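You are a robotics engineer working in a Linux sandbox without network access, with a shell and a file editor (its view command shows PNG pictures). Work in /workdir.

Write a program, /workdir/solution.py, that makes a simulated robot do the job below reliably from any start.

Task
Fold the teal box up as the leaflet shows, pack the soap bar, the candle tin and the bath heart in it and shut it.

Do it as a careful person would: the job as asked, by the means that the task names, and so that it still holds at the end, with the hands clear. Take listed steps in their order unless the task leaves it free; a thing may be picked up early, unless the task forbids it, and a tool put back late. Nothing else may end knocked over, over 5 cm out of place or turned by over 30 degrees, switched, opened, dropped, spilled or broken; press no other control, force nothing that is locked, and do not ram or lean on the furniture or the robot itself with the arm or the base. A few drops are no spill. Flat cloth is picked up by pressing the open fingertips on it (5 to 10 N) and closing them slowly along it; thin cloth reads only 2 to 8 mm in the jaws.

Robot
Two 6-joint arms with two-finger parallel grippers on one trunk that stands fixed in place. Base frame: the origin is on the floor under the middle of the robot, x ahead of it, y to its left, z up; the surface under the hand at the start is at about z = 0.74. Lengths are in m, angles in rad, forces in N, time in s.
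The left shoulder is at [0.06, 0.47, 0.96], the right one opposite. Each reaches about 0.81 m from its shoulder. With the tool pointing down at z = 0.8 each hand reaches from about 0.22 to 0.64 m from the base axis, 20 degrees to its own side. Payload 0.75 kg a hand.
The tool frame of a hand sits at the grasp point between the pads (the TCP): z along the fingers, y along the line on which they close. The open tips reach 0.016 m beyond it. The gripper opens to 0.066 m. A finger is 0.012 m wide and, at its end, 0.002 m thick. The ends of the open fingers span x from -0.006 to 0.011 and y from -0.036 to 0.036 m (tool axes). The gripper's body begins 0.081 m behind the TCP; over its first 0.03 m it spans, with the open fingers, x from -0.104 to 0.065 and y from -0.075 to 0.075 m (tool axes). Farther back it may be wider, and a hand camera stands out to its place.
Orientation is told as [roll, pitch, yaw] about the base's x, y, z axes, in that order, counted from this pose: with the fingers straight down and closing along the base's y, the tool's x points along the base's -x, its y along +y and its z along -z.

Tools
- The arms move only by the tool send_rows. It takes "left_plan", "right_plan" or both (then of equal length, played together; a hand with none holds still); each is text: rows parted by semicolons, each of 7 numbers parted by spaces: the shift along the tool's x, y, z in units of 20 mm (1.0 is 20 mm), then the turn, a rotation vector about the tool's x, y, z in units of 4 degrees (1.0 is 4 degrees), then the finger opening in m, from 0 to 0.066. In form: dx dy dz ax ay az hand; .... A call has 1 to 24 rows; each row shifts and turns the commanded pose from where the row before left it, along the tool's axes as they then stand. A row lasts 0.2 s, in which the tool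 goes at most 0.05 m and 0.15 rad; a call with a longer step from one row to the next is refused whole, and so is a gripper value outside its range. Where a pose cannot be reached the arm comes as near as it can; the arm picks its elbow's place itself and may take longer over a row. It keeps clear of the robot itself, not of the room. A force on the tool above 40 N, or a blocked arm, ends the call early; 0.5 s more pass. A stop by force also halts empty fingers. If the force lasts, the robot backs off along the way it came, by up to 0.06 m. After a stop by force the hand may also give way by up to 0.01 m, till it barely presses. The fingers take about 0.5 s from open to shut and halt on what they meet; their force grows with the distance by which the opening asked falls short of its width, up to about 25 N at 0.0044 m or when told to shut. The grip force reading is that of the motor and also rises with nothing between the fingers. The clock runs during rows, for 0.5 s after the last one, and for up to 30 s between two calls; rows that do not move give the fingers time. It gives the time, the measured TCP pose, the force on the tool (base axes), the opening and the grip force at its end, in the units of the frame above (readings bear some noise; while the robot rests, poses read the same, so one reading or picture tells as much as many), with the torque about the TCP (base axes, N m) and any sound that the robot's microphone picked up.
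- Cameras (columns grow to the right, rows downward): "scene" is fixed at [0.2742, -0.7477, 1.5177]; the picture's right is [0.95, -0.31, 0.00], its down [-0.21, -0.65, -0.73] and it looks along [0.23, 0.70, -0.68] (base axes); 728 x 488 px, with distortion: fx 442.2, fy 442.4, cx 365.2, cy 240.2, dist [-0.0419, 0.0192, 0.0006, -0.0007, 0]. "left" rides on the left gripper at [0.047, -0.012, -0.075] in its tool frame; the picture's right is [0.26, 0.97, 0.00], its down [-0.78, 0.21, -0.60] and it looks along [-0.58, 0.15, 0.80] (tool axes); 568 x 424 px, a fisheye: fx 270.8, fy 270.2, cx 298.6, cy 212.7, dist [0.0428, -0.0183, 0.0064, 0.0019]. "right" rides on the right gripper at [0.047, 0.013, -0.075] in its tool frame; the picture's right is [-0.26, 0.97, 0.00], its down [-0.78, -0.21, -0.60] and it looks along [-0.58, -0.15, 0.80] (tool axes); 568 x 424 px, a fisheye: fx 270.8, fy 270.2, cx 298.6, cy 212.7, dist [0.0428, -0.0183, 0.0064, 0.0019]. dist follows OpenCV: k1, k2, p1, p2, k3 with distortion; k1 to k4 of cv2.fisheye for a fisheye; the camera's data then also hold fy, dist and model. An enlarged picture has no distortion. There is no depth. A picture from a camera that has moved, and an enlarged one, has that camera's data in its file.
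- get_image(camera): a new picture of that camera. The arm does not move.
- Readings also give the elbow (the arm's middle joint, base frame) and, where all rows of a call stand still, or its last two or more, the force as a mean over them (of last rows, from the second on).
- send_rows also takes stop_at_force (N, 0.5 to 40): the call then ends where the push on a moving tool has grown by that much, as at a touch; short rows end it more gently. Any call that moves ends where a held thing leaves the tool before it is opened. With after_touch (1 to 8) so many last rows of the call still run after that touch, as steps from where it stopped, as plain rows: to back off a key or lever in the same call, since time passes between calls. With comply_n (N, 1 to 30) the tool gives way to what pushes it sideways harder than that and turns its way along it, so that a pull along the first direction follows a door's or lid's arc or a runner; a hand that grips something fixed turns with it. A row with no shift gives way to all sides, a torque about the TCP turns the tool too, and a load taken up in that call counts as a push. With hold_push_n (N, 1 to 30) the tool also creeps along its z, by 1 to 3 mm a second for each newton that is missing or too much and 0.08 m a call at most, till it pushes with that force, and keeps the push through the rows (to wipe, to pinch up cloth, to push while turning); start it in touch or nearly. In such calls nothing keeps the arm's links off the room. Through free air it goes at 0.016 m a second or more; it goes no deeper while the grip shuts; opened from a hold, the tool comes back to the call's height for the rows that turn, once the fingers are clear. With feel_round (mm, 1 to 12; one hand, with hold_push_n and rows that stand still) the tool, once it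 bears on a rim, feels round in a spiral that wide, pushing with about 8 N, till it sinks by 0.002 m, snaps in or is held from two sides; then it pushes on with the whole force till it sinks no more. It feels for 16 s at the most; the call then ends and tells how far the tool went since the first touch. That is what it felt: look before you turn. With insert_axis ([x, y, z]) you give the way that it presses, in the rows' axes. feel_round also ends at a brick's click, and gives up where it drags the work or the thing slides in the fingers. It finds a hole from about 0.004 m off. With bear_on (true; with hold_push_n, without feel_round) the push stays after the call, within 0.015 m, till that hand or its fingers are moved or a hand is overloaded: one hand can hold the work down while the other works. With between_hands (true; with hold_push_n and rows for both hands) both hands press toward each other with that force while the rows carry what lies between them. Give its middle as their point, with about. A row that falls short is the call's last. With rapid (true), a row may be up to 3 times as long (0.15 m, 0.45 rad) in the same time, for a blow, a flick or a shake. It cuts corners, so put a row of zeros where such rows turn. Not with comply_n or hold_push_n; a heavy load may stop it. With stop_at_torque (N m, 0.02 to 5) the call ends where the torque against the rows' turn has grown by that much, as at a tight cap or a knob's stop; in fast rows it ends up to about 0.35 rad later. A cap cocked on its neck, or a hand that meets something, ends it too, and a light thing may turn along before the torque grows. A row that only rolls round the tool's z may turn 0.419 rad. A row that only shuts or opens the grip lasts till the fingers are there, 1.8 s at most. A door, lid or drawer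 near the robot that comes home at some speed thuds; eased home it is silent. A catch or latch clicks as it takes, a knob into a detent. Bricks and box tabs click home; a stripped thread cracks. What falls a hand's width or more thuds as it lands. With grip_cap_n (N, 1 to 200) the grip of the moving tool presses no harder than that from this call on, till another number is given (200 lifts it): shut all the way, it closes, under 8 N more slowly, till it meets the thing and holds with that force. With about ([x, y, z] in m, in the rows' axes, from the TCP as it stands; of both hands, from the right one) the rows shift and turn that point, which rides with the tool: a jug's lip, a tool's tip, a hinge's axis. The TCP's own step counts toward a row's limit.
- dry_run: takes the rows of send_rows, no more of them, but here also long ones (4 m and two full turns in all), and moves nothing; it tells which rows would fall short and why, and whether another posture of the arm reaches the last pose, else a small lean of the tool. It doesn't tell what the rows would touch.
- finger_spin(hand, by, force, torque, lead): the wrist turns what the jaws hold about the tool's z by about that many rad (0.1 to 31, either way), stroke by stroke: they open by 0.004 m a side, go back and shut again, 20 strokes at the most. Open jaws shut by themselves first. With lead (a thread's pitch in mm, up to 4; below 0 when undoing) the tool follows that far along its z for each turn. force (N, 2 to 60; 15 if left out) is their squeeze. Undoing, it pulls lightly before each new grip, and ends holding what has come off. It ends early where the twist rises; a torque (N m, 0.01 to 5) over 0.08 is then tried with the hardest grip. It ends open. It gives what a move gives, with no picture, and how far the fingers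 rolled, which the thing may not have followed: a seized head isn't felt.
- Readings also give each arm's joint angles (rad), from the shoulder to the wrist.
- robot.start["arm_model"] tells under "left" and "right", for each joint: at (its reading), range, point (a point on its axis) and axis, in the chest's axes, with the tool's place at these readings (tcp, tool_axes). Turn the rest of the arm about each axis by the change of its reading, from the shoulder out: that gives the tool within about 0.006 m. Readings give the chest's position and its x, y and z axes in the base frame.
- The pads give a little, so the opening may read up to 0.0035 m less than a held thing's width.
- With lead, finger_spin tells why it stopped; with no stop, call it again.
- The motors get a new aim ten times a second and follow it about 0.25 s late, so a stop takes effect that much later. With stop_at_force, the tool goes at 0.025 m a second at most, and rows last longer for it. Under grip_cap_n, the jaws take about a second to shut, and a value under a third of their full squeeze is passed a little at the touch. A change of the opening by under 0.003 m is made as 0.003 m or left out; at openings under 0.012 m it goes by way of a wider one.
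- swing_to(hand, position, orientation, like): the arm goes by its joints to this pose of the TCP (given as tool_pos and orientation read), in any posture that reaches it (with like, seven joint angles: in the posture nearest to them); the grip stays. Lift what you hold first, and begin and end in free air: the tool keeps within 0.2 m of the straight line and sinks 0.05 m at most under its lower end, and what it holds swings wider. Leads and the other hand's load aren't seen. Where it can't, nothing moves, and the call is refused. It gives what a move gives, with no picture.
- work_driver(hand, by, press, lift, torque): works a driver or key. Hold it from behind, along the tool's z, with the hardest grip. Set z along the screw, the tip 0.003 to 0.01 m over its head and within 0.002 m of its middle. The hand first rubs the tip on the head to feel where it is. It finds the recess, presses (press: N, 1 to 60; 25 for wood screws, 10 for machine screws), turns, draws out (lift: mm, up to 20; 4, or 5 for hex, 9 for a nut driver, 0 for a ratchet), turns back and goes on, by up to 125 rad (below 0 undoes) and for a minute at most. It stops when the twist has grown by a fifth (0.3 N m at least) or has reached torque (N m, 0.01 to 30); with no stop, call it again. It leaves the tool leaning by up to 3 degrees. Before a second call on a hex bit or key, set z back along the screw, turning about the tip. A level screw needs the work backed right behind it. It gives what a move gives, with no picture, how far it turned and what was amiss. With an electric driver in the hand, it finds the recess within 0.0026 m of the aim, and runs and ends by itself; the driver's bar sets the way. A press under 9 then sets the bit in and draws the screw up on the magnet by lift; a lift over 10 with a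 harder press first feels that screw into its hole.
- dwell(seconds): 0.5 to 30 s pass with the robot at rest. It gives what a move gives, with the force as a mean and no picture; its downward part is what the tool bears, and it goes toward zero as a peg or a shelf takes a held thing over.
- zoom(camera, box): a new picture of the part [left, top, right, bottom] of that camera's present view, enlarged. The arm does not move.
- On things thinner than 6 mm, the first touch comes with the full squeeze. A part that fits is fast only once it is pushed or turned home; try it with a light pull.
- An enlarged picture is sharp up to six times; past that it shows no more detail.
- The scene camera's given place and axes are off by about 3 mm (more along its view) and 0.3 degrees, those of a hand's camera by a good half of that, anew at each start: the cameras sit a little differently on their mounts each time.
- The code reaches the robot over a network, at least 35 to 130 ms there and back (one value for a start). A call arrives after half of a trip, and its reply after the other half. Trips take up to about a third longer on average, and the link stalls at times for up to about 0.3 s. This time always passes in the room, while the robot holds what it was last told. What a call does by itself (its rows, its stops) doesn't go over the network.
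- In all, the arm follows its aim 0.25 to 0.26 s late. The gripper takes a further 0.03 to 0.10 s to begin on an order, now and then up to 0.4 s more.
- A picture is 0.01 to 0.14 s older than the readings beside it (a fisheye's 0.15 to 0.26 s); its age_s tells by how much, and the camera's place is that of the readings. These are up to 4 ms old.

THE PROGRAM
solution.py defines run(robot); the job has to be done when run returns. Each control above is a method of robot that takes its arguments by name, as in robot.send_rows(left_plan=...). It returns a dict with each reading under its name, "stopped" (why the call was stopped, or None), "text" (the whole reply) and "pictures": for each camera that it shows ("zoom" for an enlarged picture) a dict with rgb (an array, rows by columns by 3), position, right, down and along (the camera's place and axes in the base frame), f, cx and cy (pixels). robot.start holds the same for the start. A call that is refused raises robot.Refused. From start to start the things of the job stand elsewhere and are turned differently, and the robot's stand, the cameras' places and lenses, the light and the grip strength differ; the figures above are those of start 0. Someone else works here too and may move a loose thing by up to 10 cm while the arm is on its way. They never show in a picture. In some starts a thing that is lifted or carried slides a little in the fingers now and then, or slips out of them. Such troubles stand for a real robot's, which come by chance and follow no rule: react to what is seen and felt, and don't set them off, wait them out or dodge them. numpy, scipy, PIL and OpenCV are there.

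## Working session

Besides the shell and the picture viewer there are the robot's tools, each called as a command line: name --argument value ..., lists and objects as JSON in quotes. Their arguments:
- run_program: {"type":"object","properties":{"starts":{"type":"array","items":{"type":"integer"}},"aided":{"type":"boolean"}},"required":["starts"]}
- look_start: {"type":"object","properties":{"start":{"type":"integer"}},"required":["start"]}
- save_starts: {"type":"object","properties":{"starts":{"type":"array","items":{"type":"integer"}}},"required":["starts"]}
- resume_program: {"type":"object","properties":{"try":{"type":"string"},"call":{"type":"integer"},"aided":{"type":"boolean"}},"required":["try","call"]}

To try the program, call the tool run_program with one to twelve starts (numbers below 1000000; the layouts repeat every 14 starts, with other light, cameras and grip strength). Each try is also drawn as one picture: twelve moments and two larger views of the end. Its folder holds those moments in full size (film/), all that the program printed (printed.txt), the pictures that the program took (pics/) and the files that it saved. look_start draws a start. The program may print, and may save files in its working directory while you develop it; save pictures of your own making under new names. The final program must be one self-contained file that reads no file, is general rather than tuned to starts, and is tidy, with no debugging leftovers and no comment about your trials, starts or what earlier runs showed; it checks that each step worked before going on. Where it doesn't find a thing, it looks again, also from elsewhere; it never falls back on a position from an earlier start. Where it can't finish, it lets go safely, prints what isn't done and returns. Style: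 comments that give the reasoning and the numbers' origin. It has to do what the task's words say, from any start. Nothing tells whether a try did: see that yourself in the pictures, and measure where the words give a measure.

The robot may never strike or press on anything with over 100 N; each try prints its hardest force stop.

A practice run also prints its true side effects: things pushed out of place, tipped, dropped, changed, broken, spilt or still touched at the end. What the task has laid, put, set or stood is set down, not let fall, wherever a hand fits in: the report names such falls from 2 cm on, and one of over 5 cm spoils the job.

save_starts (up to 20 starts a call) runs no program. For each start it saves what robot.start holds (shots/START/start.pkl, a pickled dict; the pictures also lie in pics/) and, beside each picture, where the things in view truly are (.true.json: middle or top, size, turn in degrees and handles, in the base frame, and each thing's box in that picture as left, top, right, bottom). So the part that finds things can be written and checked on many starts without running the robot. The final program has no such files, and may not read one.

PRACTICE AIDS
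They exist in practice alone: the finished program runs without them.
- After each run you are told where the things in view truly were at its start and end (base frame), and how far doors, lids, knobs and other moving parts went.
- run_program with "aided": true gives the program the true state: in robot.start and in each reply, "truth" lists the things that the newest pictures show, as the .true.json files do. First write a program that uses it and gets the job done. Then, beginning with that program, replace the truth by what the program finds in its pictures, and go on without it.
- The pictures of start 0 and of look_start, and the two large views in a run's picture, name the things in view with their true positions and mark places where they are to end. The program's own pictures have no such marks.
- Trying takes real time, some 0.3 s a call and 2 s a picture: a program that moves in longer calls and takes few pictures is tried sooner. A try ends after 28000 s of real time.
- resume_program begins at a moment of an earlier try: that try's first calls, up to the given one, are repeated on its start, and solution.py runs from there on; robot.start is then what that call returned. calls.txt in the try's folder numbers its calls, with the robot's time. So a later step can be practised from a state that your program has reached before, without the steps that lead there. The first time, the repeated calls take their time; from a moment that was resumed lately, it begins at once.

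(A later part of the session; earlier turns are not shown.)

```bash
        to_lid -= along_lid * (to_lid @ along_lid)
        line = unit(to_lid + along_lid * np.sqrt(gap ** 2 - to_lid @ to_lid))
        return tip_at(on_flap, closing(line, 0, flip), gap, line).pushing(on_flap, box.axes('flap')[:, 2] * 3 * (flap > 80))

    def shut(self):
        """Bring the lid down and tuck the flap in, which then holds it by springing against the front wall.

        The flap clears that wall only when bent past 100 degrees. Pushing it so would open the back wall, so the lid
        hand backs that while the other takes the lid's front corner between its jaws.
        """
        hand, helper = self.lid_hand, self.front_hand
        ahead, flap = self.box.crease('front')[1], self.box['flap']
        steps = [(62, flap - 25, 33, 0.062), (68, flap - 10, 33, 0.056), (70, flap, 33), (70, max(85, flap), 33),
                 (71, 106, 32), (75, 106, 28), (80, 104, 22)]
        choice, clamp = self.push_lid(150, (90, -90))
        self.box = self.box.folded(back=90, lid=58)
        self.expected = {'back': 88, 'lid': 91, 'flap': 89}
        self.rig.move({helper: [clamp.above(0.012), clamp.moved(UP * 0.04 + ahead * 0.07)]}, learn=False)
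        flip = self.best(helper, [Option(0, [self.astride(flip, *step) for step in steps], flip) for flip in (1, -1)],
                         touch=PANELS)
        path = [self.astride(flip, *step) for step in steps]
        self.travel({helper: path[0].above(0.035)})
        self.rig.move({helper: path[0]}, speed=0.05)
        R = pointing(choice[0], 50, choice[1])
        point = self.box.at('back', 0, 130, -1.5) - ahead * 0.0052 * abs(ahead @ R[:, 0])
        backstop = tip_at(point, R).pushing(point, ahead * 2)
        self.rig.move({hand: [self.arms[hand].goal().moved(UP * 0.015 - ahead * 0.02),
                              backstop.moved(UP * 0.045 - ahead * 0.03), backstop.moved(-ahead * 0.015)]}, learn=False)
        self.rig.move({hand: backstop}, speed=0.04, rest=1)
        for part in (path[1:3], path[3:5], path[5:6], path[6:]):
            self.rig.move({helper: part}, speed=0.04, rest=3)
        # With one fingertip on the front wall's top, the other cannot press the lid in deeper than level.
        R, wall = closing(-ahead, 0, np.sign(path[0].R[:, 1] @ -ahead)), self.box.at('floor', 0, -87, 53)
        for height, force in ((0.005, 4), (0, 15)):
            level = tip_at(wall + UP * height, R, 0.052, -ahead).pushing(wall - ahead * 0.052, -UP * force)
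            self.rig.move({helper: level}, speed=0.04, rest=3)
        self.rig.wait(4)
        self.box = self.box.folded(self.expected)
        self.let_up(helper)
        self.rig.move({hand: backstop.moved(-ahead * 0.03)}, learn=False)

    # ------------------------------------------------------------ the gifts

    def plan_carry(self, name, place, line, hands):
        """The hand and its poses to take a gift and to put it at a place, there closing along `line` if one is given."""
        gift, found, plans = GIFTS[name], self.gifts[name], []

        def grip(point, along, lean, flip, gap):
            R = closing(along, lean, flip)
            return tip_at(point + UP * (0.004 + corner_drop(R)), R, gap)

        for hand, taken, lean, flip in itertools.product(hands, found.lines, range(-25, 26, 5), (1, -1)):
            for laid in [taken] if line is None else [line, -line]:
                take, put = grip(found.point, taken, lean, flip, OPEN), grip(place, laid, lean, flip, gift.width + 0.008)
                # Once over the gift, the hand had better not turn round.
                dislike = abs(lean) / 60 + 0.3 * take.apart(self.arms[hand].goal())[1] * (len(hands) == 1)
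                plans.append((self.cost(hand, Option(dislike, [take, put], None), touch=(name,),
                                        avoid=[self.arms[other(hand)].goal()]), hand, take, put))
        return min(plans, key=lambda plan: plan[0])

    def grips(self, hand, name):
        return self.arms[hand].width > 0.7 * GIFTS[name].width and self.arms[hand].squeeze > 3

    def carry(self, name, place, line=None):
        _, hand, take, put = self.plan_carry(name, place, line, HANDS)
        arm = self.arms[hand]
        for _ in range(4):
            self.travel({hand: take.above(0.09)})
            view = self.picture(hand)
            believed, seen = self.gifts.pop(name), find_gift(view, name)
            if seen is None:
                raise Trouble(f'the {name} is not where it was')
            self.gifts[name] = seen
            if line is not None and wrongness([view], self.box) > 0.1:
                raise Trouble('the box is not where it was')
            _, _, take, put = self.plan_carry(name, place, line, [hand])
            if np.linalg.norm(seen.point - believed.point) < 0.015:
                break
        self.travel({hand: take.above(0.07)})
        self.rig.move({hand: take.above(0.035)})
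        self.rig.move({hand: take})
        if arm.tool().p[2] > take.p[2] + 0.008:
            raise Trouble(f'a finger came down on the {name}')
        self.rig.move({hand: take.opened(0)}, rest=6, cap=GENTLE, learn=False)
        if not self.grips(hand, name):
            raise Trouble(f'the jaws missed the {name}')
        del self.gifts[name]
        try:
            self.set_down(hand, name, put, line is not None)
        except Trouble:
            if self.grips(hand, name):
                self.set_down(hand, name, take, False)
            raise
        # The picture has the last word, as a gift may have slid in the fingers.
        self.gifts[name] = find_gift(self.picture(hand), name) or Find(place, [put.R[:, 1]], 1.)

    def set_down(self, hand, name, put, check_box):
        """Bring the held gift to a pose, just over the height of the walls, lower it until it stands and let go."""
        def check():
            if not self.grips(hand, name):
                raise Trouble(f'the {name} slipped out of the fingers')

        arm, put = self.arms[hand], put.opened(0)
        self.rig.move({hand: arm.goal().above(max(0, put.p[2] + 0.075 - arm.goal().p[2]))}, learn=False, carrying=True)
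        check()
        self.travel({hand: put.above(0.075)}, GIFTS[name].radius)
        check()
        if check_box and wrongness([self.picture(hand)], self.box) > 0.04:
            raise Trouble('the box is not where it was')
        self.rig.move({hand: put.above(0.01)}, carrying=True)
        self.rig.move({hand: put.above(0.001)}, speed=0.03, rest=1, learn=False, carrying=True)
        check()
        self.rig.move({hand: put.opened(arm.width + 0.008)}, rest=2, cap=FULL, learn=False)
        self.let_up(hand)


E
cat > f_job.py <<'E'
# ---------------------------------------------------------------- the job

# Where the floor's middle should lie: the far side wall is in reach only with the blank drawn in, and the near one
# is clear of the robot's base plate only with it pushed out again.
DRAWN_IN, PUSHED_OUT = 0.35, 0.385
# Room that the hands need round the blank, as (half width, least v, greatest v) in mm; the last is behind the lid.
WORK_AREA = [(137, -147, 310), (88, -215, 358), (90, 358, 560)]
# Looks at the flat blank that set every joint differently: (x, y) from its middle, z, heading, lean, roll.
CALIBRATION = [(-0.04, 0.15, 0.90, 40, 10, 0), (-0.04, 0.15, 0.84, 80, 30, -50), (0, 0.13, 0.83, 30, 30, 50),
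               (-0.06, 0.16, 0.84, 60, 5, -70), (-0.02, 0.14, 0.82, 70, 20, 70), (-0.03, 0.14, 0.86, 50, 25, 0)]
# Further views of each hand's half of the table: x, y, z, heading, lean.
SURVEY = [(0.36, 0.42, 1.0, 70, 5), (0.33, 0.30, 1.04, 0, 0), (0.45, 0.25, 1.04, 40, 0), (0.33, 0.14, 1.06, 20, 0),
          (0.36, 0.45, 1.04, -20, 0)]
LOCKED = {'front': 90, 'top': 87, 'inner': 93, 'sideL': 91, 'sideR': 91, 'front earL': 90, 'front earR': 90}


class Step(NamedTuple):
    name: str
    station: float
    slack: float      # how far from there the box may lie
    done: object
    action: object
    will_do: object = None     # a lesser result that is accepted when trying again does not help


class Job(Hands):
    def __init__(self, rig):
        super().__init__(rig)
        self.worked = set()       # creases that may no longer be flat
        self.locked = False
        self.packed = {}          # name: (u, v) in the box
        self.finished = []
        self.count = Counter()
        self.table = None

    # ------------------------------------------------------------ looking

    def calibrate(self, views):
        """Find the blank, and from views of it the true angles of the joints and the true places of the cameras."""
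        sightings, box = [], None

        def take_in(new):
            for view in new:
                view.posed(self.rig)
                sighting = box and (sight_blank(view, box) or sight_blank(view, search_box([view], box, 0.06, 8)))
                if not sighting:
                    # The blank lies across in front of the robot, its lid to the left or to the right.
                    both = [sight_blank(view, search_box([view], Box([0.38, 0, yaw]), 0.24, 88)) for yaw in (0, np.pi)]
                    sighting = max((x for x in both if x and x.support > 100), key=lambda x: x.support, default=None)
                sightings.extend([sighting] if sighting else [])
            return adjust(self.rig, sightings)[0] if sightings else None

        self.box = (box := take_in(views)) or self.box
        self.park()
        views += [self.rig.picture(name) for name in ('scene', *HANDS)]
        self.box = (box := take_in(views[-3:])) or self.box
        middle = np.clip(self.box.at('floor', 0, 50)[:2], [0.36, -0.08], [0.43, 0.08])
        for x, y, z, heading, lean, roll in CALIBRATION:
            self.rig.move({hand: Pose(np.r_[middle + [x, s * y], z], pointing(-s * heading, lean, s * roll), OPEN)
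                           for hand, s in SIGN.items()}, speed=0.15, rest=1)
            views += [self.rig.picture(hand) for hand in HANDS]
            box = take_in(views[-2:])
        if sightings:
            sightings = [x for x, misfit in zip(sightings, adjust(self.rig, sightings)[1]) if misfit < 3]
        if min(sum(x.view.name == hand for x in sightings) for hand in HANDS) < 5:
            raise Trouble('the flat blank was not seen well enough')
        self.box = adjust(self.rig, sightings)[0]
        for view in views:
            view.posed(self.rig)
        self.leaflet = find_leaflet(views[:6], self.box) or find_leaflet(views, self.box)
        for view in views if self.leaflet else ():
            view.ignore(self.leaflet.outline())
        self.table = table_map(views)
        self.note_gifts(views[:6])
        self.lid_hand = 'left' if self.box.axes('floor')[1, 1] > 0 else 'right'
        self.front_hand, self.near = other(self.lid_hand), -SIGN[self.lid_hand]

    def park(self):
        """Both hands up from their work and home."""
        low = {hand: arm.goal().above(TABLE + 0.106 - arm.goal().p[2]) for hand, arm in self.arms.items()
               if arm.goal().p[2] < TABLE + 0.1}
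        if low:
            self.rig.move(low, speed=0.15, learn=False)
        self.travel({hand: self.home(hand) for hand in HANDS})

    def track(self, views, before):
        """The box that fits the views best: as the last operation should have left it, or else as it was."""
        names = [name for name in PANELS if name in self.expected]
        doubts = {name: 40 if name in names else 6 for name in PANELS
                  if name in self.worked and not (self.locked and name in LOCKED)}

        def fit(box):
            box = fit_box(views, box, {})
            return fit_box(views, scan_creases(views, box, names * 2), doubts)

        def badness(box):
            return wrongness(views, box)

        box = fit(self.box)
        if badness(box) > 0.01:
            starts = [self.box, before]
            box = min([box, fit(before)] + [fit(search_box(views, x, 0.14, 40)) for x in starts], key=badness)
        if badness(box) > 0.01:
            names = list(doubts)
            box = min(box, fit(box), key=badness)
        return box, badness(box)

    def look(self):
        """Bring the belief about the box and the gifts up to date."""
        before = self.box
        self.worked |= set(self.expected)
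        self.box = self.box.folded(self.expected)
        self.park()
        views = [self.picture(hand) for hand in HANDS]
        box, wrong = self.track(views, before)
        for place in SURVEY[1:4]:
            if wrong > 0.025:
                self.box = box
                views = self.survey(place) + [self.picture('scene')]
                box, wrong = self.track(views, before)
                self.park()
        if wrong > 0.05:
            raise Stuck('the box cannot be made out any more')
        self.expected = {}
        self.move_packed(box)
        self.note_gifts(views)

    def move_packed(self, box):
        self.box = box
        for name, spot in self.packed.items():
            self.gifts[name] = self.gifts[name]._replace(point=box.at('floor', *spot, 1.5))

    def survey(self, place):
        x, y, z, heading, lean = place
        self.travel({hand: Pose(np.array([x, s * y, z]), pointing(-s * heading, lean), OPEN) for hand, s in SIGN.items()})
        return [self.picture(hand) for hand in HANDS]

    def note_gifts(self, views):
        """Take over the nearest sight of each loose gift. Tells whether one has come near the box."""
        came = False
        for name in GIFTS.keys() - self.packed.keys():
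            finds = [x for x in (find_gift(view, name) for view in views) if x and (x.range < 0.45 or name not in self.gifts)]
            if finds:
                old, self.gifts[name] = self.gifts.get(name), min(finds, key=lambda x: x.range)
                moved = old is None or np.linalg.norm(old.point - self.gifts[name].point) > 0.02
                came |= moved and self.in_the_way(name, self.gifts[name].point, [self.box])
        return came

    def find_gifts(self):
        self.note_gifts([self.picture('scene')])
        for place in SURVEY:
            if len(self.gifts) < len(GIFTS):
                self.note_gifts(self.survey(place))

    # ------------------------------------------------------------ making room

    def on_table(self, points):
        """How far points lie inside the table's edges."""
        return sample(self.table, ((points - GRID[0, 0]) / CELL)[..., 1::-1])

    def station(self, x):
        """The pose nearest to x, square to the robot, with the blank clear of the leaflet and its floor on the table."""
        square = self.box.pose[2] + wrap((0 if self.lid_hand == 'left' else np.pi) - self.box.pose[2])

        def cost(change):
            flat = Box([x + change[0], -0.015 * SIGN[self.lid_hand], square + np.radians(change[1])])
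            supported = self.on_table(np.array([flat.at('floor', 60 * self.near, v) for v in (-60, 60)])).min()
            return ((change[0] / 0.02) ** 2 + (change[1] / 6) ** 2 + 300 * max(0, 0.02 - supported)
                    + 500 * max(0, 0.028 - self.from_leaflet(flat.corners()).min())), flat.pose

        return min(map(cost, itertools.product(np.arange(-0.05, 0.051, 0.005), range(-9, 10, 3))), key=lambda x: x[0])[1]

    @staticmethod
    def in_the_way(name, point, boxes, spare=0.):
        for box in boxes:
            u, v = box.local(point)
            gap = min(np.hypot(max(0, abs(u) - half), max(0, low - v, v - high)) for half, low, high in WORK_AREA)
            if gap / 1000 < GIFTS[name].radius + 0.025 + spare:
                return True
        return False

    def clear_away(self, name, boxes):
        """Set a gift down at the nearest free spot that a hand reaches well."""
        spots = [spot for spot in GRID[::10, ::10].reshape(-1, 3)
                 if self.on_table(spot) > 0.06 and self.from_leaflet(spot) > 0.09 and spot[0] > STAND[0] + 0.09
                 and self.from_gifts(spot, (name,)) > 0.085 and not self.in_the_way(name, spot, boxes, 0.02)]
        plans = []
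        for spot in sorted(spots, key=lambda x: np.linalg.norm(x - self.gifts[name].point))[:120:4]:
            plans.append((self.plan_carry(name, spot, None, HANDS)[0], spot))
            if plans[-1][0] < 0.6:
                break
        if not plans:
            raise Stuck(f'there is no free spot for the {name}')
        self.carry(name, min(plans, key=lambda plan: plan[0])[1])

    def preparation(self, step):
        """What has to be done before a step can be, if anything."""
        if len(self.gifts) < len(GIFTS):
            return self.find_gifts,
        goal = self.station(step.station)
        off = np.abs(goal - self.box.pose) / step.slack / [1, 1.5, 5]
        shift = off.max() > 1 or self.from_leaflet(self.box.corners()).min() < 0.008
        if not step.name.startswith('pack'):
            boxes = [self.box.placed(pose) for pose in np.linspace(self.box.pose, goal, 4 if shift else 1)]
            boxes += [self.box.placed(self.station(x)) for x in (step.station, PUSHED_OUT)]
            for name in GIFTS:
                if name not in self.packed and self.in_the_way(name, self.gifts[name].point, boxes):
                    return self.clear_away, name, boxes
        if shift:
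            return (self.shift_tray if self.locked else self.slide), goal
        return None

    # ------------------------------------------------------------ the steps

    def fold_panel(self, name, pry_at, sweep_at, spots, peak, rest):
        if self.box[name] < 8:
            self.pry(self.lid_hand, name, pry_at)
        else:
            # A crease keeps about 0.6 of its fold, so one that has come out short is taken that much further.
            more = (rest - self.box[name]) / 0.6 if self.box[name] > rest - 30 else 0
            self.sweep(name, sweep_at, spots, min(peak + more, 150 if 'side' in name else 174), rest)

    def fold_front(self):
        if sum(self.box[name] for name in FRONT) < 7:
            self.pry(self.front_hand, 'top', [0], roll=44)
        else:
            self.roll_front()

    def front_locked(self):
        """Unlocked, the three creases spring back by far more than these bounds."""
        if self.box['front'] > 80 and abs(self.box['top'] + self.box['inner'] - 180) < 30:
            self.locked, self.box = True, self.box.folded(LOCKED)
        return self.locked

    def fold_back(self):
        # From a sum of 12 degrees on, the lid's end is 4 cm high and a finger fits under it.
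        if self.box['back'] + self.box['lid'] < 12:
            self.lift_lid()
        else:
            self.raise_back()

    def spot(self, name):
        u, v = GIFTS[name].spot
        return self.box.at('floor', u * self.near, v, 1.5)

    def pack(self, name):
        self.carry(name, self.spot(name), self.box.axes('floor')[:, 0 if GIFTS[name].across else 1])

    def is_packed(self, name, tolerance):
        if name in self.gifts and np.linalg.norm((self.gifts[name].point - self.spot(name))[:2]) < tolerance:
            self.packed[name] = self.box.local(self.gifts[name].point)
        return name in self.packed

    def steps(self):
        """The leaflet's steps. Wings and flap get their creases while the lid still lies on the table."""
        def crease(name, least, action, station=PUSHED_OUT, slack=0.03):
            return Step('fold the ' + name, station, slack, lambda: self.box[name] >= least, action,
                        lambda: self.box[name] >= least - 12)

        def panel(name, least, *how, **where):
            return crease(name, least, lambda: self.fold_panel(name, *how), **where)

        near, far = ('R', 'L')[::self.near]
        inward = {'R': -1, 'L': 1}
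        steps = [panel('side' + side, 85, pry_at, [20, 40], [('floor', 45 * inward[side], v) for v in (-20, -50)],
                       142, 93, station=station, slack=0.014)
                 for side, pry_at, station in ((far, [60, 40, 75], DRAWN_IN), (near, [20, 50, 75], PUSHED_OUT))]
        for name in (end + side for end in ('back ear', 'front ear') for side in (far, near)):
            steps.append(crease(name, 78, lambda name=name: self.fold_ear(name, 160 if self.box[name] > 55 else 149)))
        steps.append(Step('roll the front wall', PUSHED_OUT, 0.03, self.front_locked, self.fold_front))
        for side in (near, far):
            spots = [('lid', 40 * inward[side], 160), ('lid', 0, 160), ('back', 0, 120)]
            steps.append(panel('wing' + side, 86, [10, 30], [0], spots, 172, 94))
        steps.append(panel('flap', 58, [0, 30, -30], [0], [('lid', 0, 160), ('back', 0, 120)], 127, 69))
        steps.append(Step('raise the back wall', PUSHED_OUT, 0.035, lambda: self.box['back'] + self.box['lid'] > 28,
                          self.fold_back, lambda: self.box['back'] + self.box['lid'] > 15))
        for name in GIFTS:
            steps.append(Step('pack the ' + name, PUSHED_OUT, 0.045, lambda name=name: self.is_packed(name, 0.009),
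                              lambda name=name: self.pack(name), lambda name=name: self.is_packed(name, 0.02)))
        steps.append(Step('shut the lid', PUSHED_OUT, 0.045, lambda: self.box['lid'] > 84 and self.box['back'] > 80, self.shut))
        return steps

    def back_off(self):
        """Drop every push, let go of the card and draw the hands back along their fingers."""
        for arm in self.arms.values():
            arm.halt(arm.width)
        loose = {hand: arm.tool().opened(min(OPEN, arm.width + 0.01) if arm.width > 0.001 else 0)
                 for hand, arm in self.arms.items()}
        self.rig.move(loose, rest=2, learn=False, cap=FULL)
        low = {hand: pose.moved(-pose.R[:, 2] * 0.06 + UP * 0.02) for hand, pose in loose.items() if pose.p[2] < 0.98}
        if low:
            self.rig.move(low, learn=False)

    def attempt(self, action, *arguments):
        """Do one operation and look at what came of it."""
        for action, arguments in [(action, arguments)] + [(self.back_off, ())] * 3:
            try:
                action(*arguments)
                return self.look()
            except Trouble as trouble:
                print(f'Backing off: {trouble}.')
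        raise Stuck('the hands cannot get clear')

    def work(self):
        start = self.rig.robot.start['pictures']
        views = [View(name, start[name], self.arms.get(name)) for name in ('scene', *HANDS)]
        for _ in range(3):
            if self.lid_hand is None:
                self.attempt(self.calibrate, views)
                views = []
        if self.lid_hand is None:
            raise Stuck('the flat blank was not found')
        self.carry_on()

    def carry_on(self):
        for step in self.steps()[len(self.finished):]:
            while not (step.done() or self.count[step.name] >= 4 and step.will_do and step.will_do()):
                first = self.preparation(step)
                self.count[(step.name, 'preparing') if first else step.name] += 1
                if self.count[step.name] > 7 or self.count[step.name, 'preparing'] > 10:
                    raise Stuck(f'could not {step.name}')
                self.attempt(*(first or [step.action]))
            self.finished.append(step.name)


def run(robot):
    job = Job(Rig(robot))
    try:
        job.work()
        print('The box is folded, packed and shut.')
    except Stuck as reason:
        print(f'Giving up: {reason}.')
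        try:
            job.back_off()
            job.park()
        except Trouble as trouble:
            print(f'The hands stay where they are: {trouble}.')
        print('Not done:', ', '.join(step.name for step in job.steps()[len(job.finished):]))
E
python3 - <<'E'
s=open('/workdir/new/e_hands.py').read()
s=s.replace("self.note_gifts([view], ('soap bar', 'bath heart', 'candle tin'), self.from_box_only)","self.note_gifts([view])")
open('/workdir/new/e_hands.py','w').write(s)
E
cd /workdir && python3 -c "import lib2"
```

```text
(no output)
```

```bash
cd /workdir && ls && wc -l new/*.py && cat new/a_geometry.py new/b_motion.py
```

```text
L
an1.py
an2.py
an3.py
an4.py
build.py
cal.pkl
exp
fake.py
fing.py
flatfit.py
hinges.py
lay.py
lay2.py
lib.py
lib2.py
new
ortho.py
pics
runs
sheet.py
shots
solution.py
src
start0
t1.py
t2.py
t3.py
t4.py
t5.py
tt.py
vv.py
   249 new/a_geometry.py
   197 new/b_motion.py
   471 new/c_vision.py
   198 new/d_planning.py
   507 new/e_hands.py
   338 new/f_job.py
  1960 total
"""Fold the teal mailer box, pack the soap bar, the candle tin and the bath heart in it, and shut it.

The flat blank first serves as a target to calibrate the arms and the cameras. From then on a loop looks at the box,
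fits a model of its hinged panels to the pictures and does the first step that is still missing, so that every step is
checked, and done again if it did not take. Card springs back, so each crease is folded well past its final angle
while the other hand holds the box.

Lengths are in m and forces in N, but places on the blank are in mm; angles of creases and leans are in degrees.
"""
import itertools
import re
from collections import Counter
from typing import NamedTuple

import cv2
import numpy as np
from scipy.ndimage import binary_fill_holes
from scipy.optimize import least_squares
from scipy.spatial.distance import cdist
from scipy.spatial.transform import Rotation

HANDS = ('left', 'right')
SIGN = {'left': 1, 'right': -1}      # the side of y on which each arm stands
TABLE = 0.74
OPEN = 0.066
TIP = 0.016                          # the finger ends lie this far beyond the TCP ...
TIP_X = 0.0035                       # ... and their middle this far along the tool's x
UP = np.array([0., 0., 1.])
HANGING = np.diag([-1., 1., -1.])    # the tool's axes at orientation (0, 0, 0)


class Trouble(Exception):
    """A step went wrong; the hands back off and the box is looked at again."""


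class Stuck(Exception):
    """The job cannot go on."""


# ---------------------------------------------------------------- poses

def turn(vector):
    """Rotation matrix of a rotation vector."""
    return cv2.Rodrigues(np.array(vector, float))[0]


def turn_of(matrix):
    return Rotation.from_matrix(matrix).as_rotvec()


def unit(vector):
    return vector / np.linalg.norm(vector)


def wrap(angle):
    return (angle + np.pi) % (2 * np.pi) - np.pi


def cos_sin(degrees):
    return np.cos(np.radians(degrees)), np.sin(np.radians(degrees))


def compass(vector):
    return np.degrees(np.arctan2(vector[1], vector[0]))


def other(hand):
    return HANDS[1 - HANDS.index(hand)]


class Pose(NamedTuple):
    """A goal for a hand: TCP, tool axes, finger opening, and the force and torque that it is to exert there."""
    p: np.ndarray
    R: np.ndarray
    gap: float = 0.
    load: np.ndarray = np.zeros(6)

    def moved(self, shift):
        """Shifted, and without load."""
        return Pose(self.p + shift, self.R, self.gap)

    def above(self, height):
        return self.moved(UP * height)

    def slack(self):
        return self.above(0)

    def opened(self, gap):
        return self._replace(gap=gap)

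    def pushing(self, point, force):
        return self._replace(load=self.load + np.r_[force, np.cross(point - self.p, force)])

    def towards(self, goal, part):
        return Pose(self.p + part * (goal.p - self.p), self.R @ turn(part * turn_of(self.R.T @ goal.R)),
                    self.gap + part * (goal.gap - self.gap), self.load + part * (goal.load - self.load))

    def apart(self, goal):
        """Distance and angle to another pose."""
        return np.linalg.norm(goal.p - self.p), np.linalg.norm(turn_of(self.R.T @ goal.R))


def pointing(heading, lean, roll=0.):
    """Tool axes with the fingers leaning from straight down towards a compass heading."""
    return turn(UP * np.radians(heading)) @ turn([0, -np.radians(lean), 0]) @ HANGING @ turn(UP * np.radians(roll))


def closing(line, lean=0., flip=1, down=-UP):
    """Tool axes that close along a line; the fingers point `down` as far as they can, then lean about that line."""
    y = unit(line) * flip
    z = turn(unit(line) * np.radians(lean)) @ unit(down - y * (y @ down))
    return np.c_[np.cross(y, z), y, z]


def tip_at(point, R, gap=0., pad=None):
    """Pose with the middle of the finger ends at a point; with `pad`, the end of the finger that faces that way."""
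    offset = R @ [TIP_X, 0, TIP]
    if pad is not None:
        offset = offset - R[:, 1] * np.sign(R[:, 1] @ pad) * gap / 2
    return Pose(point - offset, R, gap)


def corner_drop(R, pad=None):
    """How far the lowest corner of a leaning finger end (about 10 by 2 mm) lies under the point placed by tip_at."""
    across = abs(R[2, 1]) if pad is None else max(0, R[2, 1] * np.sign(R[:, 1] @ pad))
    return 0.0052 * abs(R[2, 0]) + 0.0017 * across


# ---------------------------------------------------------------- the box

HALF = 0.0015     # half the thickness of the board


class Panel(NamedTuple):
    parent: str
    crease: np.ndarray     # a point on the crease that joins it to its parent
    axis: np.ndarray       # it folds up about this direction
    outline: np.ndarray


def blank_panels():
    """The die-cut blank, measured in enlarged pictures: u across (+u is side 'R'), v from the front to the lid."""
    def mirrored(points):
        return [(-u, v) for u, v in points[::-1]]

    def add(name, parent, crease, outward, points):
        panels[name] = Panel(parent, np.r_[crease, 0] / 1000, np.cross(np.r_[outward, 0], UP),
                             np.c_[points, np.zeros(len(points))] / 1000)

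    panels = {}
    for name, parent, v, half in (
            ('floor', None, 0, [(86.5, -91.5), (86.5, 91.5)]),
            ('front', 'floor', -91.5, [(87.5, -142.6), (87.5, -91.5)]),
            ('top', 'front', -142.6, [(83.5, -149.3), (83.5, -142.6)]),
            ('inner', 'top', -149.3,
             [(29.5, -197.3), (32, -200.3), (62, -200.3), (64.8, -197.3), (80.2, -197.3), (83.3, -149.3)]),
            ('back', 'floor', 91.5, [(86.3, 91.5), (86.3, 142.6)]),
            ('lid', 'back', 142.6, [(81.9, 142.6), (81.9, 315.6)]),
            ('flap', 'lid', 315.6, [(76.5, 315.6), (64.8, 357.6)])):
        add(name, parent, (0, v), (0, np.sign(v)), half + mirrored(half))
    for sign, side, arrange in ((1, 'R', list), (-1, 'L', mirrored)):
        add('side' + side, 'floor', (86.5 * sign, 0), (sign, 0),
            arrange([(86.5, -88.3), (136.8, -88.3), (136.8, 88.3), (86.5, 88.3)]))
        add('front ear' + side, 'side' + side, (112 * sign, -88.3), (0, -1),
            arrange([(89.7, -146.8), (124.9, -146.8), (134.8, -127.3), (134.8, -88.3), (89.7, -88.3)]))
        add('back ear' + side, 'side' + side, (112 * sign, 88.3), (0, 1),
            arrange([(89.7, 88.3), (134.8, 88.3), (134.8, 126), (124.9, 146), (89.7, 146)]))
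        add('wing' + side, 'lid', (81.9 * sign, 229), (sign, 0),
            arrange([(81.9, 148.3), (90.3, 150.6), (98.8, 156.3), (107.3, 165.7), (115.8, 179), (124.2, 195.4),
                     (124.2, 291.2), (81.9, 308)]))
    return panels


PANELS = blank_panels()
PANEL_LOW = np.array([panel.outline.min(0) for panel in PANELS.values()])
PANEL_HIGH = np.array([panel.outline.max(0) for panel in PANELS.values()])


class Box:
    """The floor's place on the table (x, y, yaw in rad) and the creases' angles (0 flat, 90 folded)."""

    def __init__(self, pose, angles=()):
        self.pose = np.array(pose, float)
        self.angles = {**dict.fromkeys(PANELS, 0.), **dict(angles)}
        self.frames = {'floor': (np.r_[self.pose[:2], TABLE + HALF], turn(UP * self.pose[2]))}
        for name, panel in PANELS.items():
            if panel.parent:
                origin, R = self.frames[panel.parent]
                fold = turn(panel.axis * np.radians(self.angles[name]))
                self.frames[name] = origin + R @ (panel.crease - fold @ panel.crease), R @ fold

    def __getitem__(self, name):
        return self.angles[name]

    def folded(self, angles=(), **more):
        return Box(self.pose, {**self.angles, **dict(angles), **more})

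    def placed(self, pose):
        return Box(pose, self.angles)

    def at(self, name, u, v, w=0.):
        """The point of a panel that lies at (u, v) on the flat blank, w mm towards the inside from mid-board."""
        origin, R = self.frames[name]
        return origin + R @ [u, v, w] / 1000

    def axes(self, name):
        return self.frames[name][1]

    def local(self, point):
        """(u, v) in mm of a point over the table."""
        return ((np.r_[point[:2], 0] - self.frames['floor'][0]) @ self.axes('floor'))[:2] * 1000

    def crease(self, name, along=0.):
        """A point `along` mm on a panel's crease, and there the parent's outward direction and inner normal."""
        panel = PANELS[name]
        origin, R = self.frames[panel.parent]
        return origin + R @ (panel.crease + np.abs(panel.axis) * along / 1000), R @ np.cross(UP, panel.axis), R[:, 2]

    def corners(self):
        return np.vstack([origin + PANELS[name].outline @ R.T for name, (origin, R) in self.frames.items()])

    def distance(self, points, leave_out=()):
        """From each point to the nearest panel, taken as its bounding rectangle."""
        nearest = np.full(points.shape[:-1], 1.)
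        for (name, (origin, R)), low, high in zip(self.frames.items(), PANEL_LOW, PANEL_HIGH):
            if name not in leave_out:
                local = (points - origin) @ R
                nearest = np.minimum(nearest, np.linalg.norm(local - np.clip(local, low, high), axis=-1))
        return nearest


def depth_of(name):
    """From a panel's crease to its far edge."""
    panel = PANELS[name]
    return ((panel.outline - panel.crease) @ np.cross(UP, panel.axis)).max()


def rim_pieces(length):
    """The outlines in pieces: start, end, outward direction, panel number, and whether the piece is a cut edge."""
    pieces = []
    for number, (name, panel) in enumerate(PANELS.items()):
        creases = [p for p in PANELS.values() if p.parent == name or (p is panel and p.parent)]
        for a, b in zip(panel.outline, np.roll(panel.outline, -1, 0)):
            cut = not any(np.abs(np.cross([a - p.crease, b - p.crease], p.axis)).max() < 1e-4 for p in creases)
            points = np.linspace(a, b, int(np.linalg.norm(b - a) / length) + 2)
            pieces += [(p, q, np.cross(unit(b - a), UP), number, cut) for p, q in zip(points, points[1:])]
    return [np.array(column) for column in zip(*pieces)]


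# ---------------------------------------------------------------- the arms

JOINTS = [0, 1, 3, 4, 5, 6]     # the third of the seven joint readings never moves
# Measured on the arms: how far each joint stops short of its aim by friction, and its stiffness in N m / rad.
FRICTION = np.radians([0.30, 0.55, 0.50, 0.20, 0.15, 0.30])
STIFFNESS = np.array([78., 240, 245, 42, 75, 20])


class Chain:
    """Kinematics of one arm, from robot.start['arm_model']."""

    def __init__(self, start, hand):
        model, axes, chest = start['arm_model'][hand], np.array(start['chest axes']), np.array(start['chest position'])
        self.zero, self.limits = np.array(model['at'])[JOINTS], np.array(model['range'])[JOINTS]
        self.points = np.array(model['point'])[JOINTS] @ axes + chest
        self.axes = np.array([unit(axis) for axis in np.array(model['axis'])[JOINTS] @ axes])
        left, _, right = np.linalg.svd((np.array(model['tool_axes']) @ axes).T)
        self.tool = Pose(np.array(model['tcp']) @ axes + chest, left @ right)

    def forward(self, q):
        """The tool's pose and its Jacobian."""
        R, shift, points, axes = np.eye(3), np.zeros(3), [], []
        for point, axis, angle in zip(self.points, self.axes, q - self.zero):
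            points.append(R @ point + shift)
            axes.append(R @ axis)
            step = turn(axis * angle)
            shift, R = shift + R @ (point - step @ point), R @ step
        pose = Pose(R @ self.tool.p + shift, R @ self.tool.R)
        return pose, np.vstack([np.cross(axes, pose.p - points).T, np.transpose(axes)])

    def pose(self, q):
        return self.forward(q)[0]

    def inverse(self, goal, q, rounds=30):
        """Joint angles near q for a pose, and what is left of the error (a radian counts as the hand's 0.2 m)."""
        for _ in range(rounds):
            pose, J = self.forward(q)
            error = np.r_[goal.p - pose.p, 0.2 * turn_of(goal.R @ pose.R.T)]
            if np.linalg.norm(error) < 2e-5:
                break
            J[3:] *= 0.2
            step = np.linalg.solve(J.T @ J + 1e-5 * np.eye(6), J.T @ error)
            q = np.clip(q + step * min(1, 0.4 / np.abs(step).max()), *self.limits.T)
        return q, np.linalg.norm(error)


class Row(NamedTuple):
    command: Pose          # what the robot is told, in the frame of its own readings
    aim: np.ndarray        # the joint readings that this should lead to
    sense: np.ndarray      # the way each joint last turned
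    load: np.ndarray


class Arm:
    """One arm's readings, and what is known of how they differ from the truth."""

    def __init__(self, start, hand):
        self.hand, self.chain = hand, Chain(start, hand)
        self.offset = np.zeros(6)     # true joint angles minus their readings
        self.mount = np.zeros(6)      # shift and turn of the camera on the hand
        self.sag = np.zeros(6)        # how far the joints have lately come to rest short of their command
        self.read(start)
        self.halt(OPEN)

    def read(self, reply):
        def get(name):
            return np.array(reply[f'{self.hand}_{name}'], float)
        self.reading = Pose(get('tool_pos'), Rotation.from_euler('xyz', get('orientation')).as_matrix() @ HANGING)
        # The pose is told more finely than the joint angles, so it is used to refine them.
        self.q = self.chain.inverse(self.reading, get('joint angles')[JOINTS], 4)[0]
        self.width, self.squeeze, self.force = float(get('gripper_width')), get('gripper_force'), get('contact_force')

    def halt(self, gap):
        """After a stop the robot's command is where the hand stands."""
        self.row = Row(self.reading.opened(gap), self.q, np.zeros(6), np.zeros(6))

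    def tool(self):
        """Where the hand truly is."""
        return self.chain.pose(self.q + self.offset).opened(self.width)

    def goal(self):
        """Where it was last sent."""
        return self.chain.pose(self.row.aim + self.offset)._replace(gap=self.row.command.gap, load=self.row.load)

    def tip(self, pad=None):
        tool = self.tool()
        return tool.p - tip_at(np.zeros(3), tool.R, tool.gap, pad).p

    def rows(self, poses):
        """Commands that lead the soft joints by their sag, by their friction and by what the wanted push bends."""
        aim, sense, rows = self.row.aim, self.row.sense, []
        resting = aim if self.row.load.any() else self.q
        for pose in poses:
            true, error = self.chain.inverse(pose, aim + self.offset)
            if error > 0.004:
                raise Trouble(f'the {self.hand} hand cannot reach its goal')
            aim = true - self.offset
            moving = np.abs(aim - resting) > 0.0006
            sense, resting = np.where(moving, np.sign(aim - resting), sense), np.where(moving, aim, resting)
            lead = self.sag + FRICTION * sense + self.chain.forward(true)[1].T @ pose.load / STIFFNESS
            rows.append(Row(self.chain.pose(aim + lead).opened(np.clip(pose.gap, 0, OPEN)), aim, sense, pose.load))
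        return rows

    def plan_text(self, rows):
        lines = []
        for a, b in zip([self.row] + rows, rows):
            a, b = a.command, b.command
            numbers = np.r_[a.R.T @ (b.p - a.p) / 0.02, np.degrees(turn_of(a.R.T @ b.R)) / 4, b.gap]
            lines.append(' '.join(f'{x:.5f}' for x in numbers))
        return '; '.join(lines)


def pieces_needed(pairs, metres, radians):
    """Into how many steps the longest of some moves has to be cut; a push grows by 6 N a step at most."""
    sizes = [max(np.r_[np.divide(a.apart(b), (metres, radians)), np.linalg.norm(b.load[:3] - a.load[:3]) / 6])
             for a, b in pairs]
    return max(1, int(np.ceil(max(sizes))))


class Rig:
    """The robot, addressed in the true base frame."""

    def __init__(self, robot):
        self.robot = robot
        self.arms = {hand: Arm(robot.start, hand) for hand in HANDS}
        self.scene_error = np.zeros(6)
        self.clicks = 0

    def call(self, tool, **arguments):
        try:
            reply = getattr(self.robot, tool)(**arguments)
        except self.robot.Refused as refusal:
            raise Trouble(f'{tool} was refused: {refusal}') from refusal
        self.clicks += sum(line.count('click') for line in reply['text'].split('\n') if line.startswith('heard'))
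        for arm in self.arms.values():
            arm.read(reply)
        return reply

    def wait(self, seconds):
        self.call('dwell', seconds=seconds)

    def move(self, paths, speed=0.1, spin=0.55, rest=0, learn=True, cap=None, carrying=False):
        """Play a pose or a list of poses for each hand, together, then `rest` rows that stand still.

        A hand that is left out keeps its push. With `learn`, hands that end free and unloaded update their sag.
        """
        paths = {**{hand: arm.goal() for hand, arm in self.arms.items() if arm.row.load.any()}, **paths}
        paths = {hand: [path] if isinstance(path, Pose) else path for hand, path in paths.items()}
        poses = {hand: [self.arms[hand].goal()] for hand in paths}
        for leg in range(max(map(len, paths.values()))):
            ends = {hand: (poses[hand][-1], path[min(leg, len(path) - 1)]) for hand, path in paths.items()}
            count = pieces_needed(ends.values(), speed * 0.2, spin * 0.2)
            for hand, (a, b) in ends.items():
                poses[hand] += [a.towards(b, (k + 1) / count) for k in range(count)]
        arms = [self.arms[hand] for hand in paths]
        todo = list(zip(*(arm.rows(poses[arm.hand][1:] + poses[arm.hand][-1:] * rest) for arm in arms)))
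        while todo:
            before = [arm.q for arm in arms]
            todo = self.send(arms, todo, cap, carrying)
        for arm, q in zip(arms, before):
            if learn and not arm.row.load.any():
                # A joint that hardly moved may just be stuck in its friction, so its error counts less.
                gain = np.where(np.abs(arm.q - q) > 0.002, 0.6, 0.4)
                arm.sag = np.clip(arm.sag + gain * (arm.row.aim - arm.q), -0.03, 0.03)

    def send(self, arms, todo, cap, carrying):
        """Send as many of the rows as one call takes; gives back the others."""
        split, last = [], [arm.row for arm in arms]
        for rows in todo:
            # The lead jumps where a joint turns round, which may take a row over its limits of 0.05 m and 0.15 rad.
            count = pieces_needed([(a.command, b.command) for a, b in zip(last, rows)], 0.048, 0.145)
            split += [[b._replace(command=a.command.towards(b.command, (k + 1) / count).opened(b.command.gap))
                       for a, b in zip(last, rows)] for k in range(count)]
            last = rows
        size = int(np.ceil(len(split) / np.ceil(len(split) / 24)))
        plans = {f'{arm.hand}_plan': arm.plan_text(list(rows)) for arm, rows in zip(arms, zip(*split[:size]))}
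        reply = self.call('send_rows', **plans, **({'grip_cap_n': cap} if cap else {}))
        for arm, row in zip(arms, split[size - 1]):
            arm.row = row
        stop = reply['stopped'] or ('a pose is out of reach' if 'out of reach' in reply['text'] else None)
        if not stop:
            return split[size:]
        where = re.search(r'row (\d+)', stop)
        if 'left the tool' in stop and where and not carrying:
            # Card that slides off a finger stops the call like a lost load; go on from that row.
            for arm in self.arms.values():
                arm.row = arm.row._replace(command=arm.reading.opened(arm.row.command.gap))
            return split[min(int(where.group(1)), size - 1):]
        for arm in self.arms.values():
            arm.halt(arm.row.command.gap if carrying else arm.width)
        raise Trouble(stop)

    def picture(self, name):
        picture = self.call('get_image', camera=name)['pictures'][name]
        return View(name, picture, self.arms.get(name)).posed(self)
```

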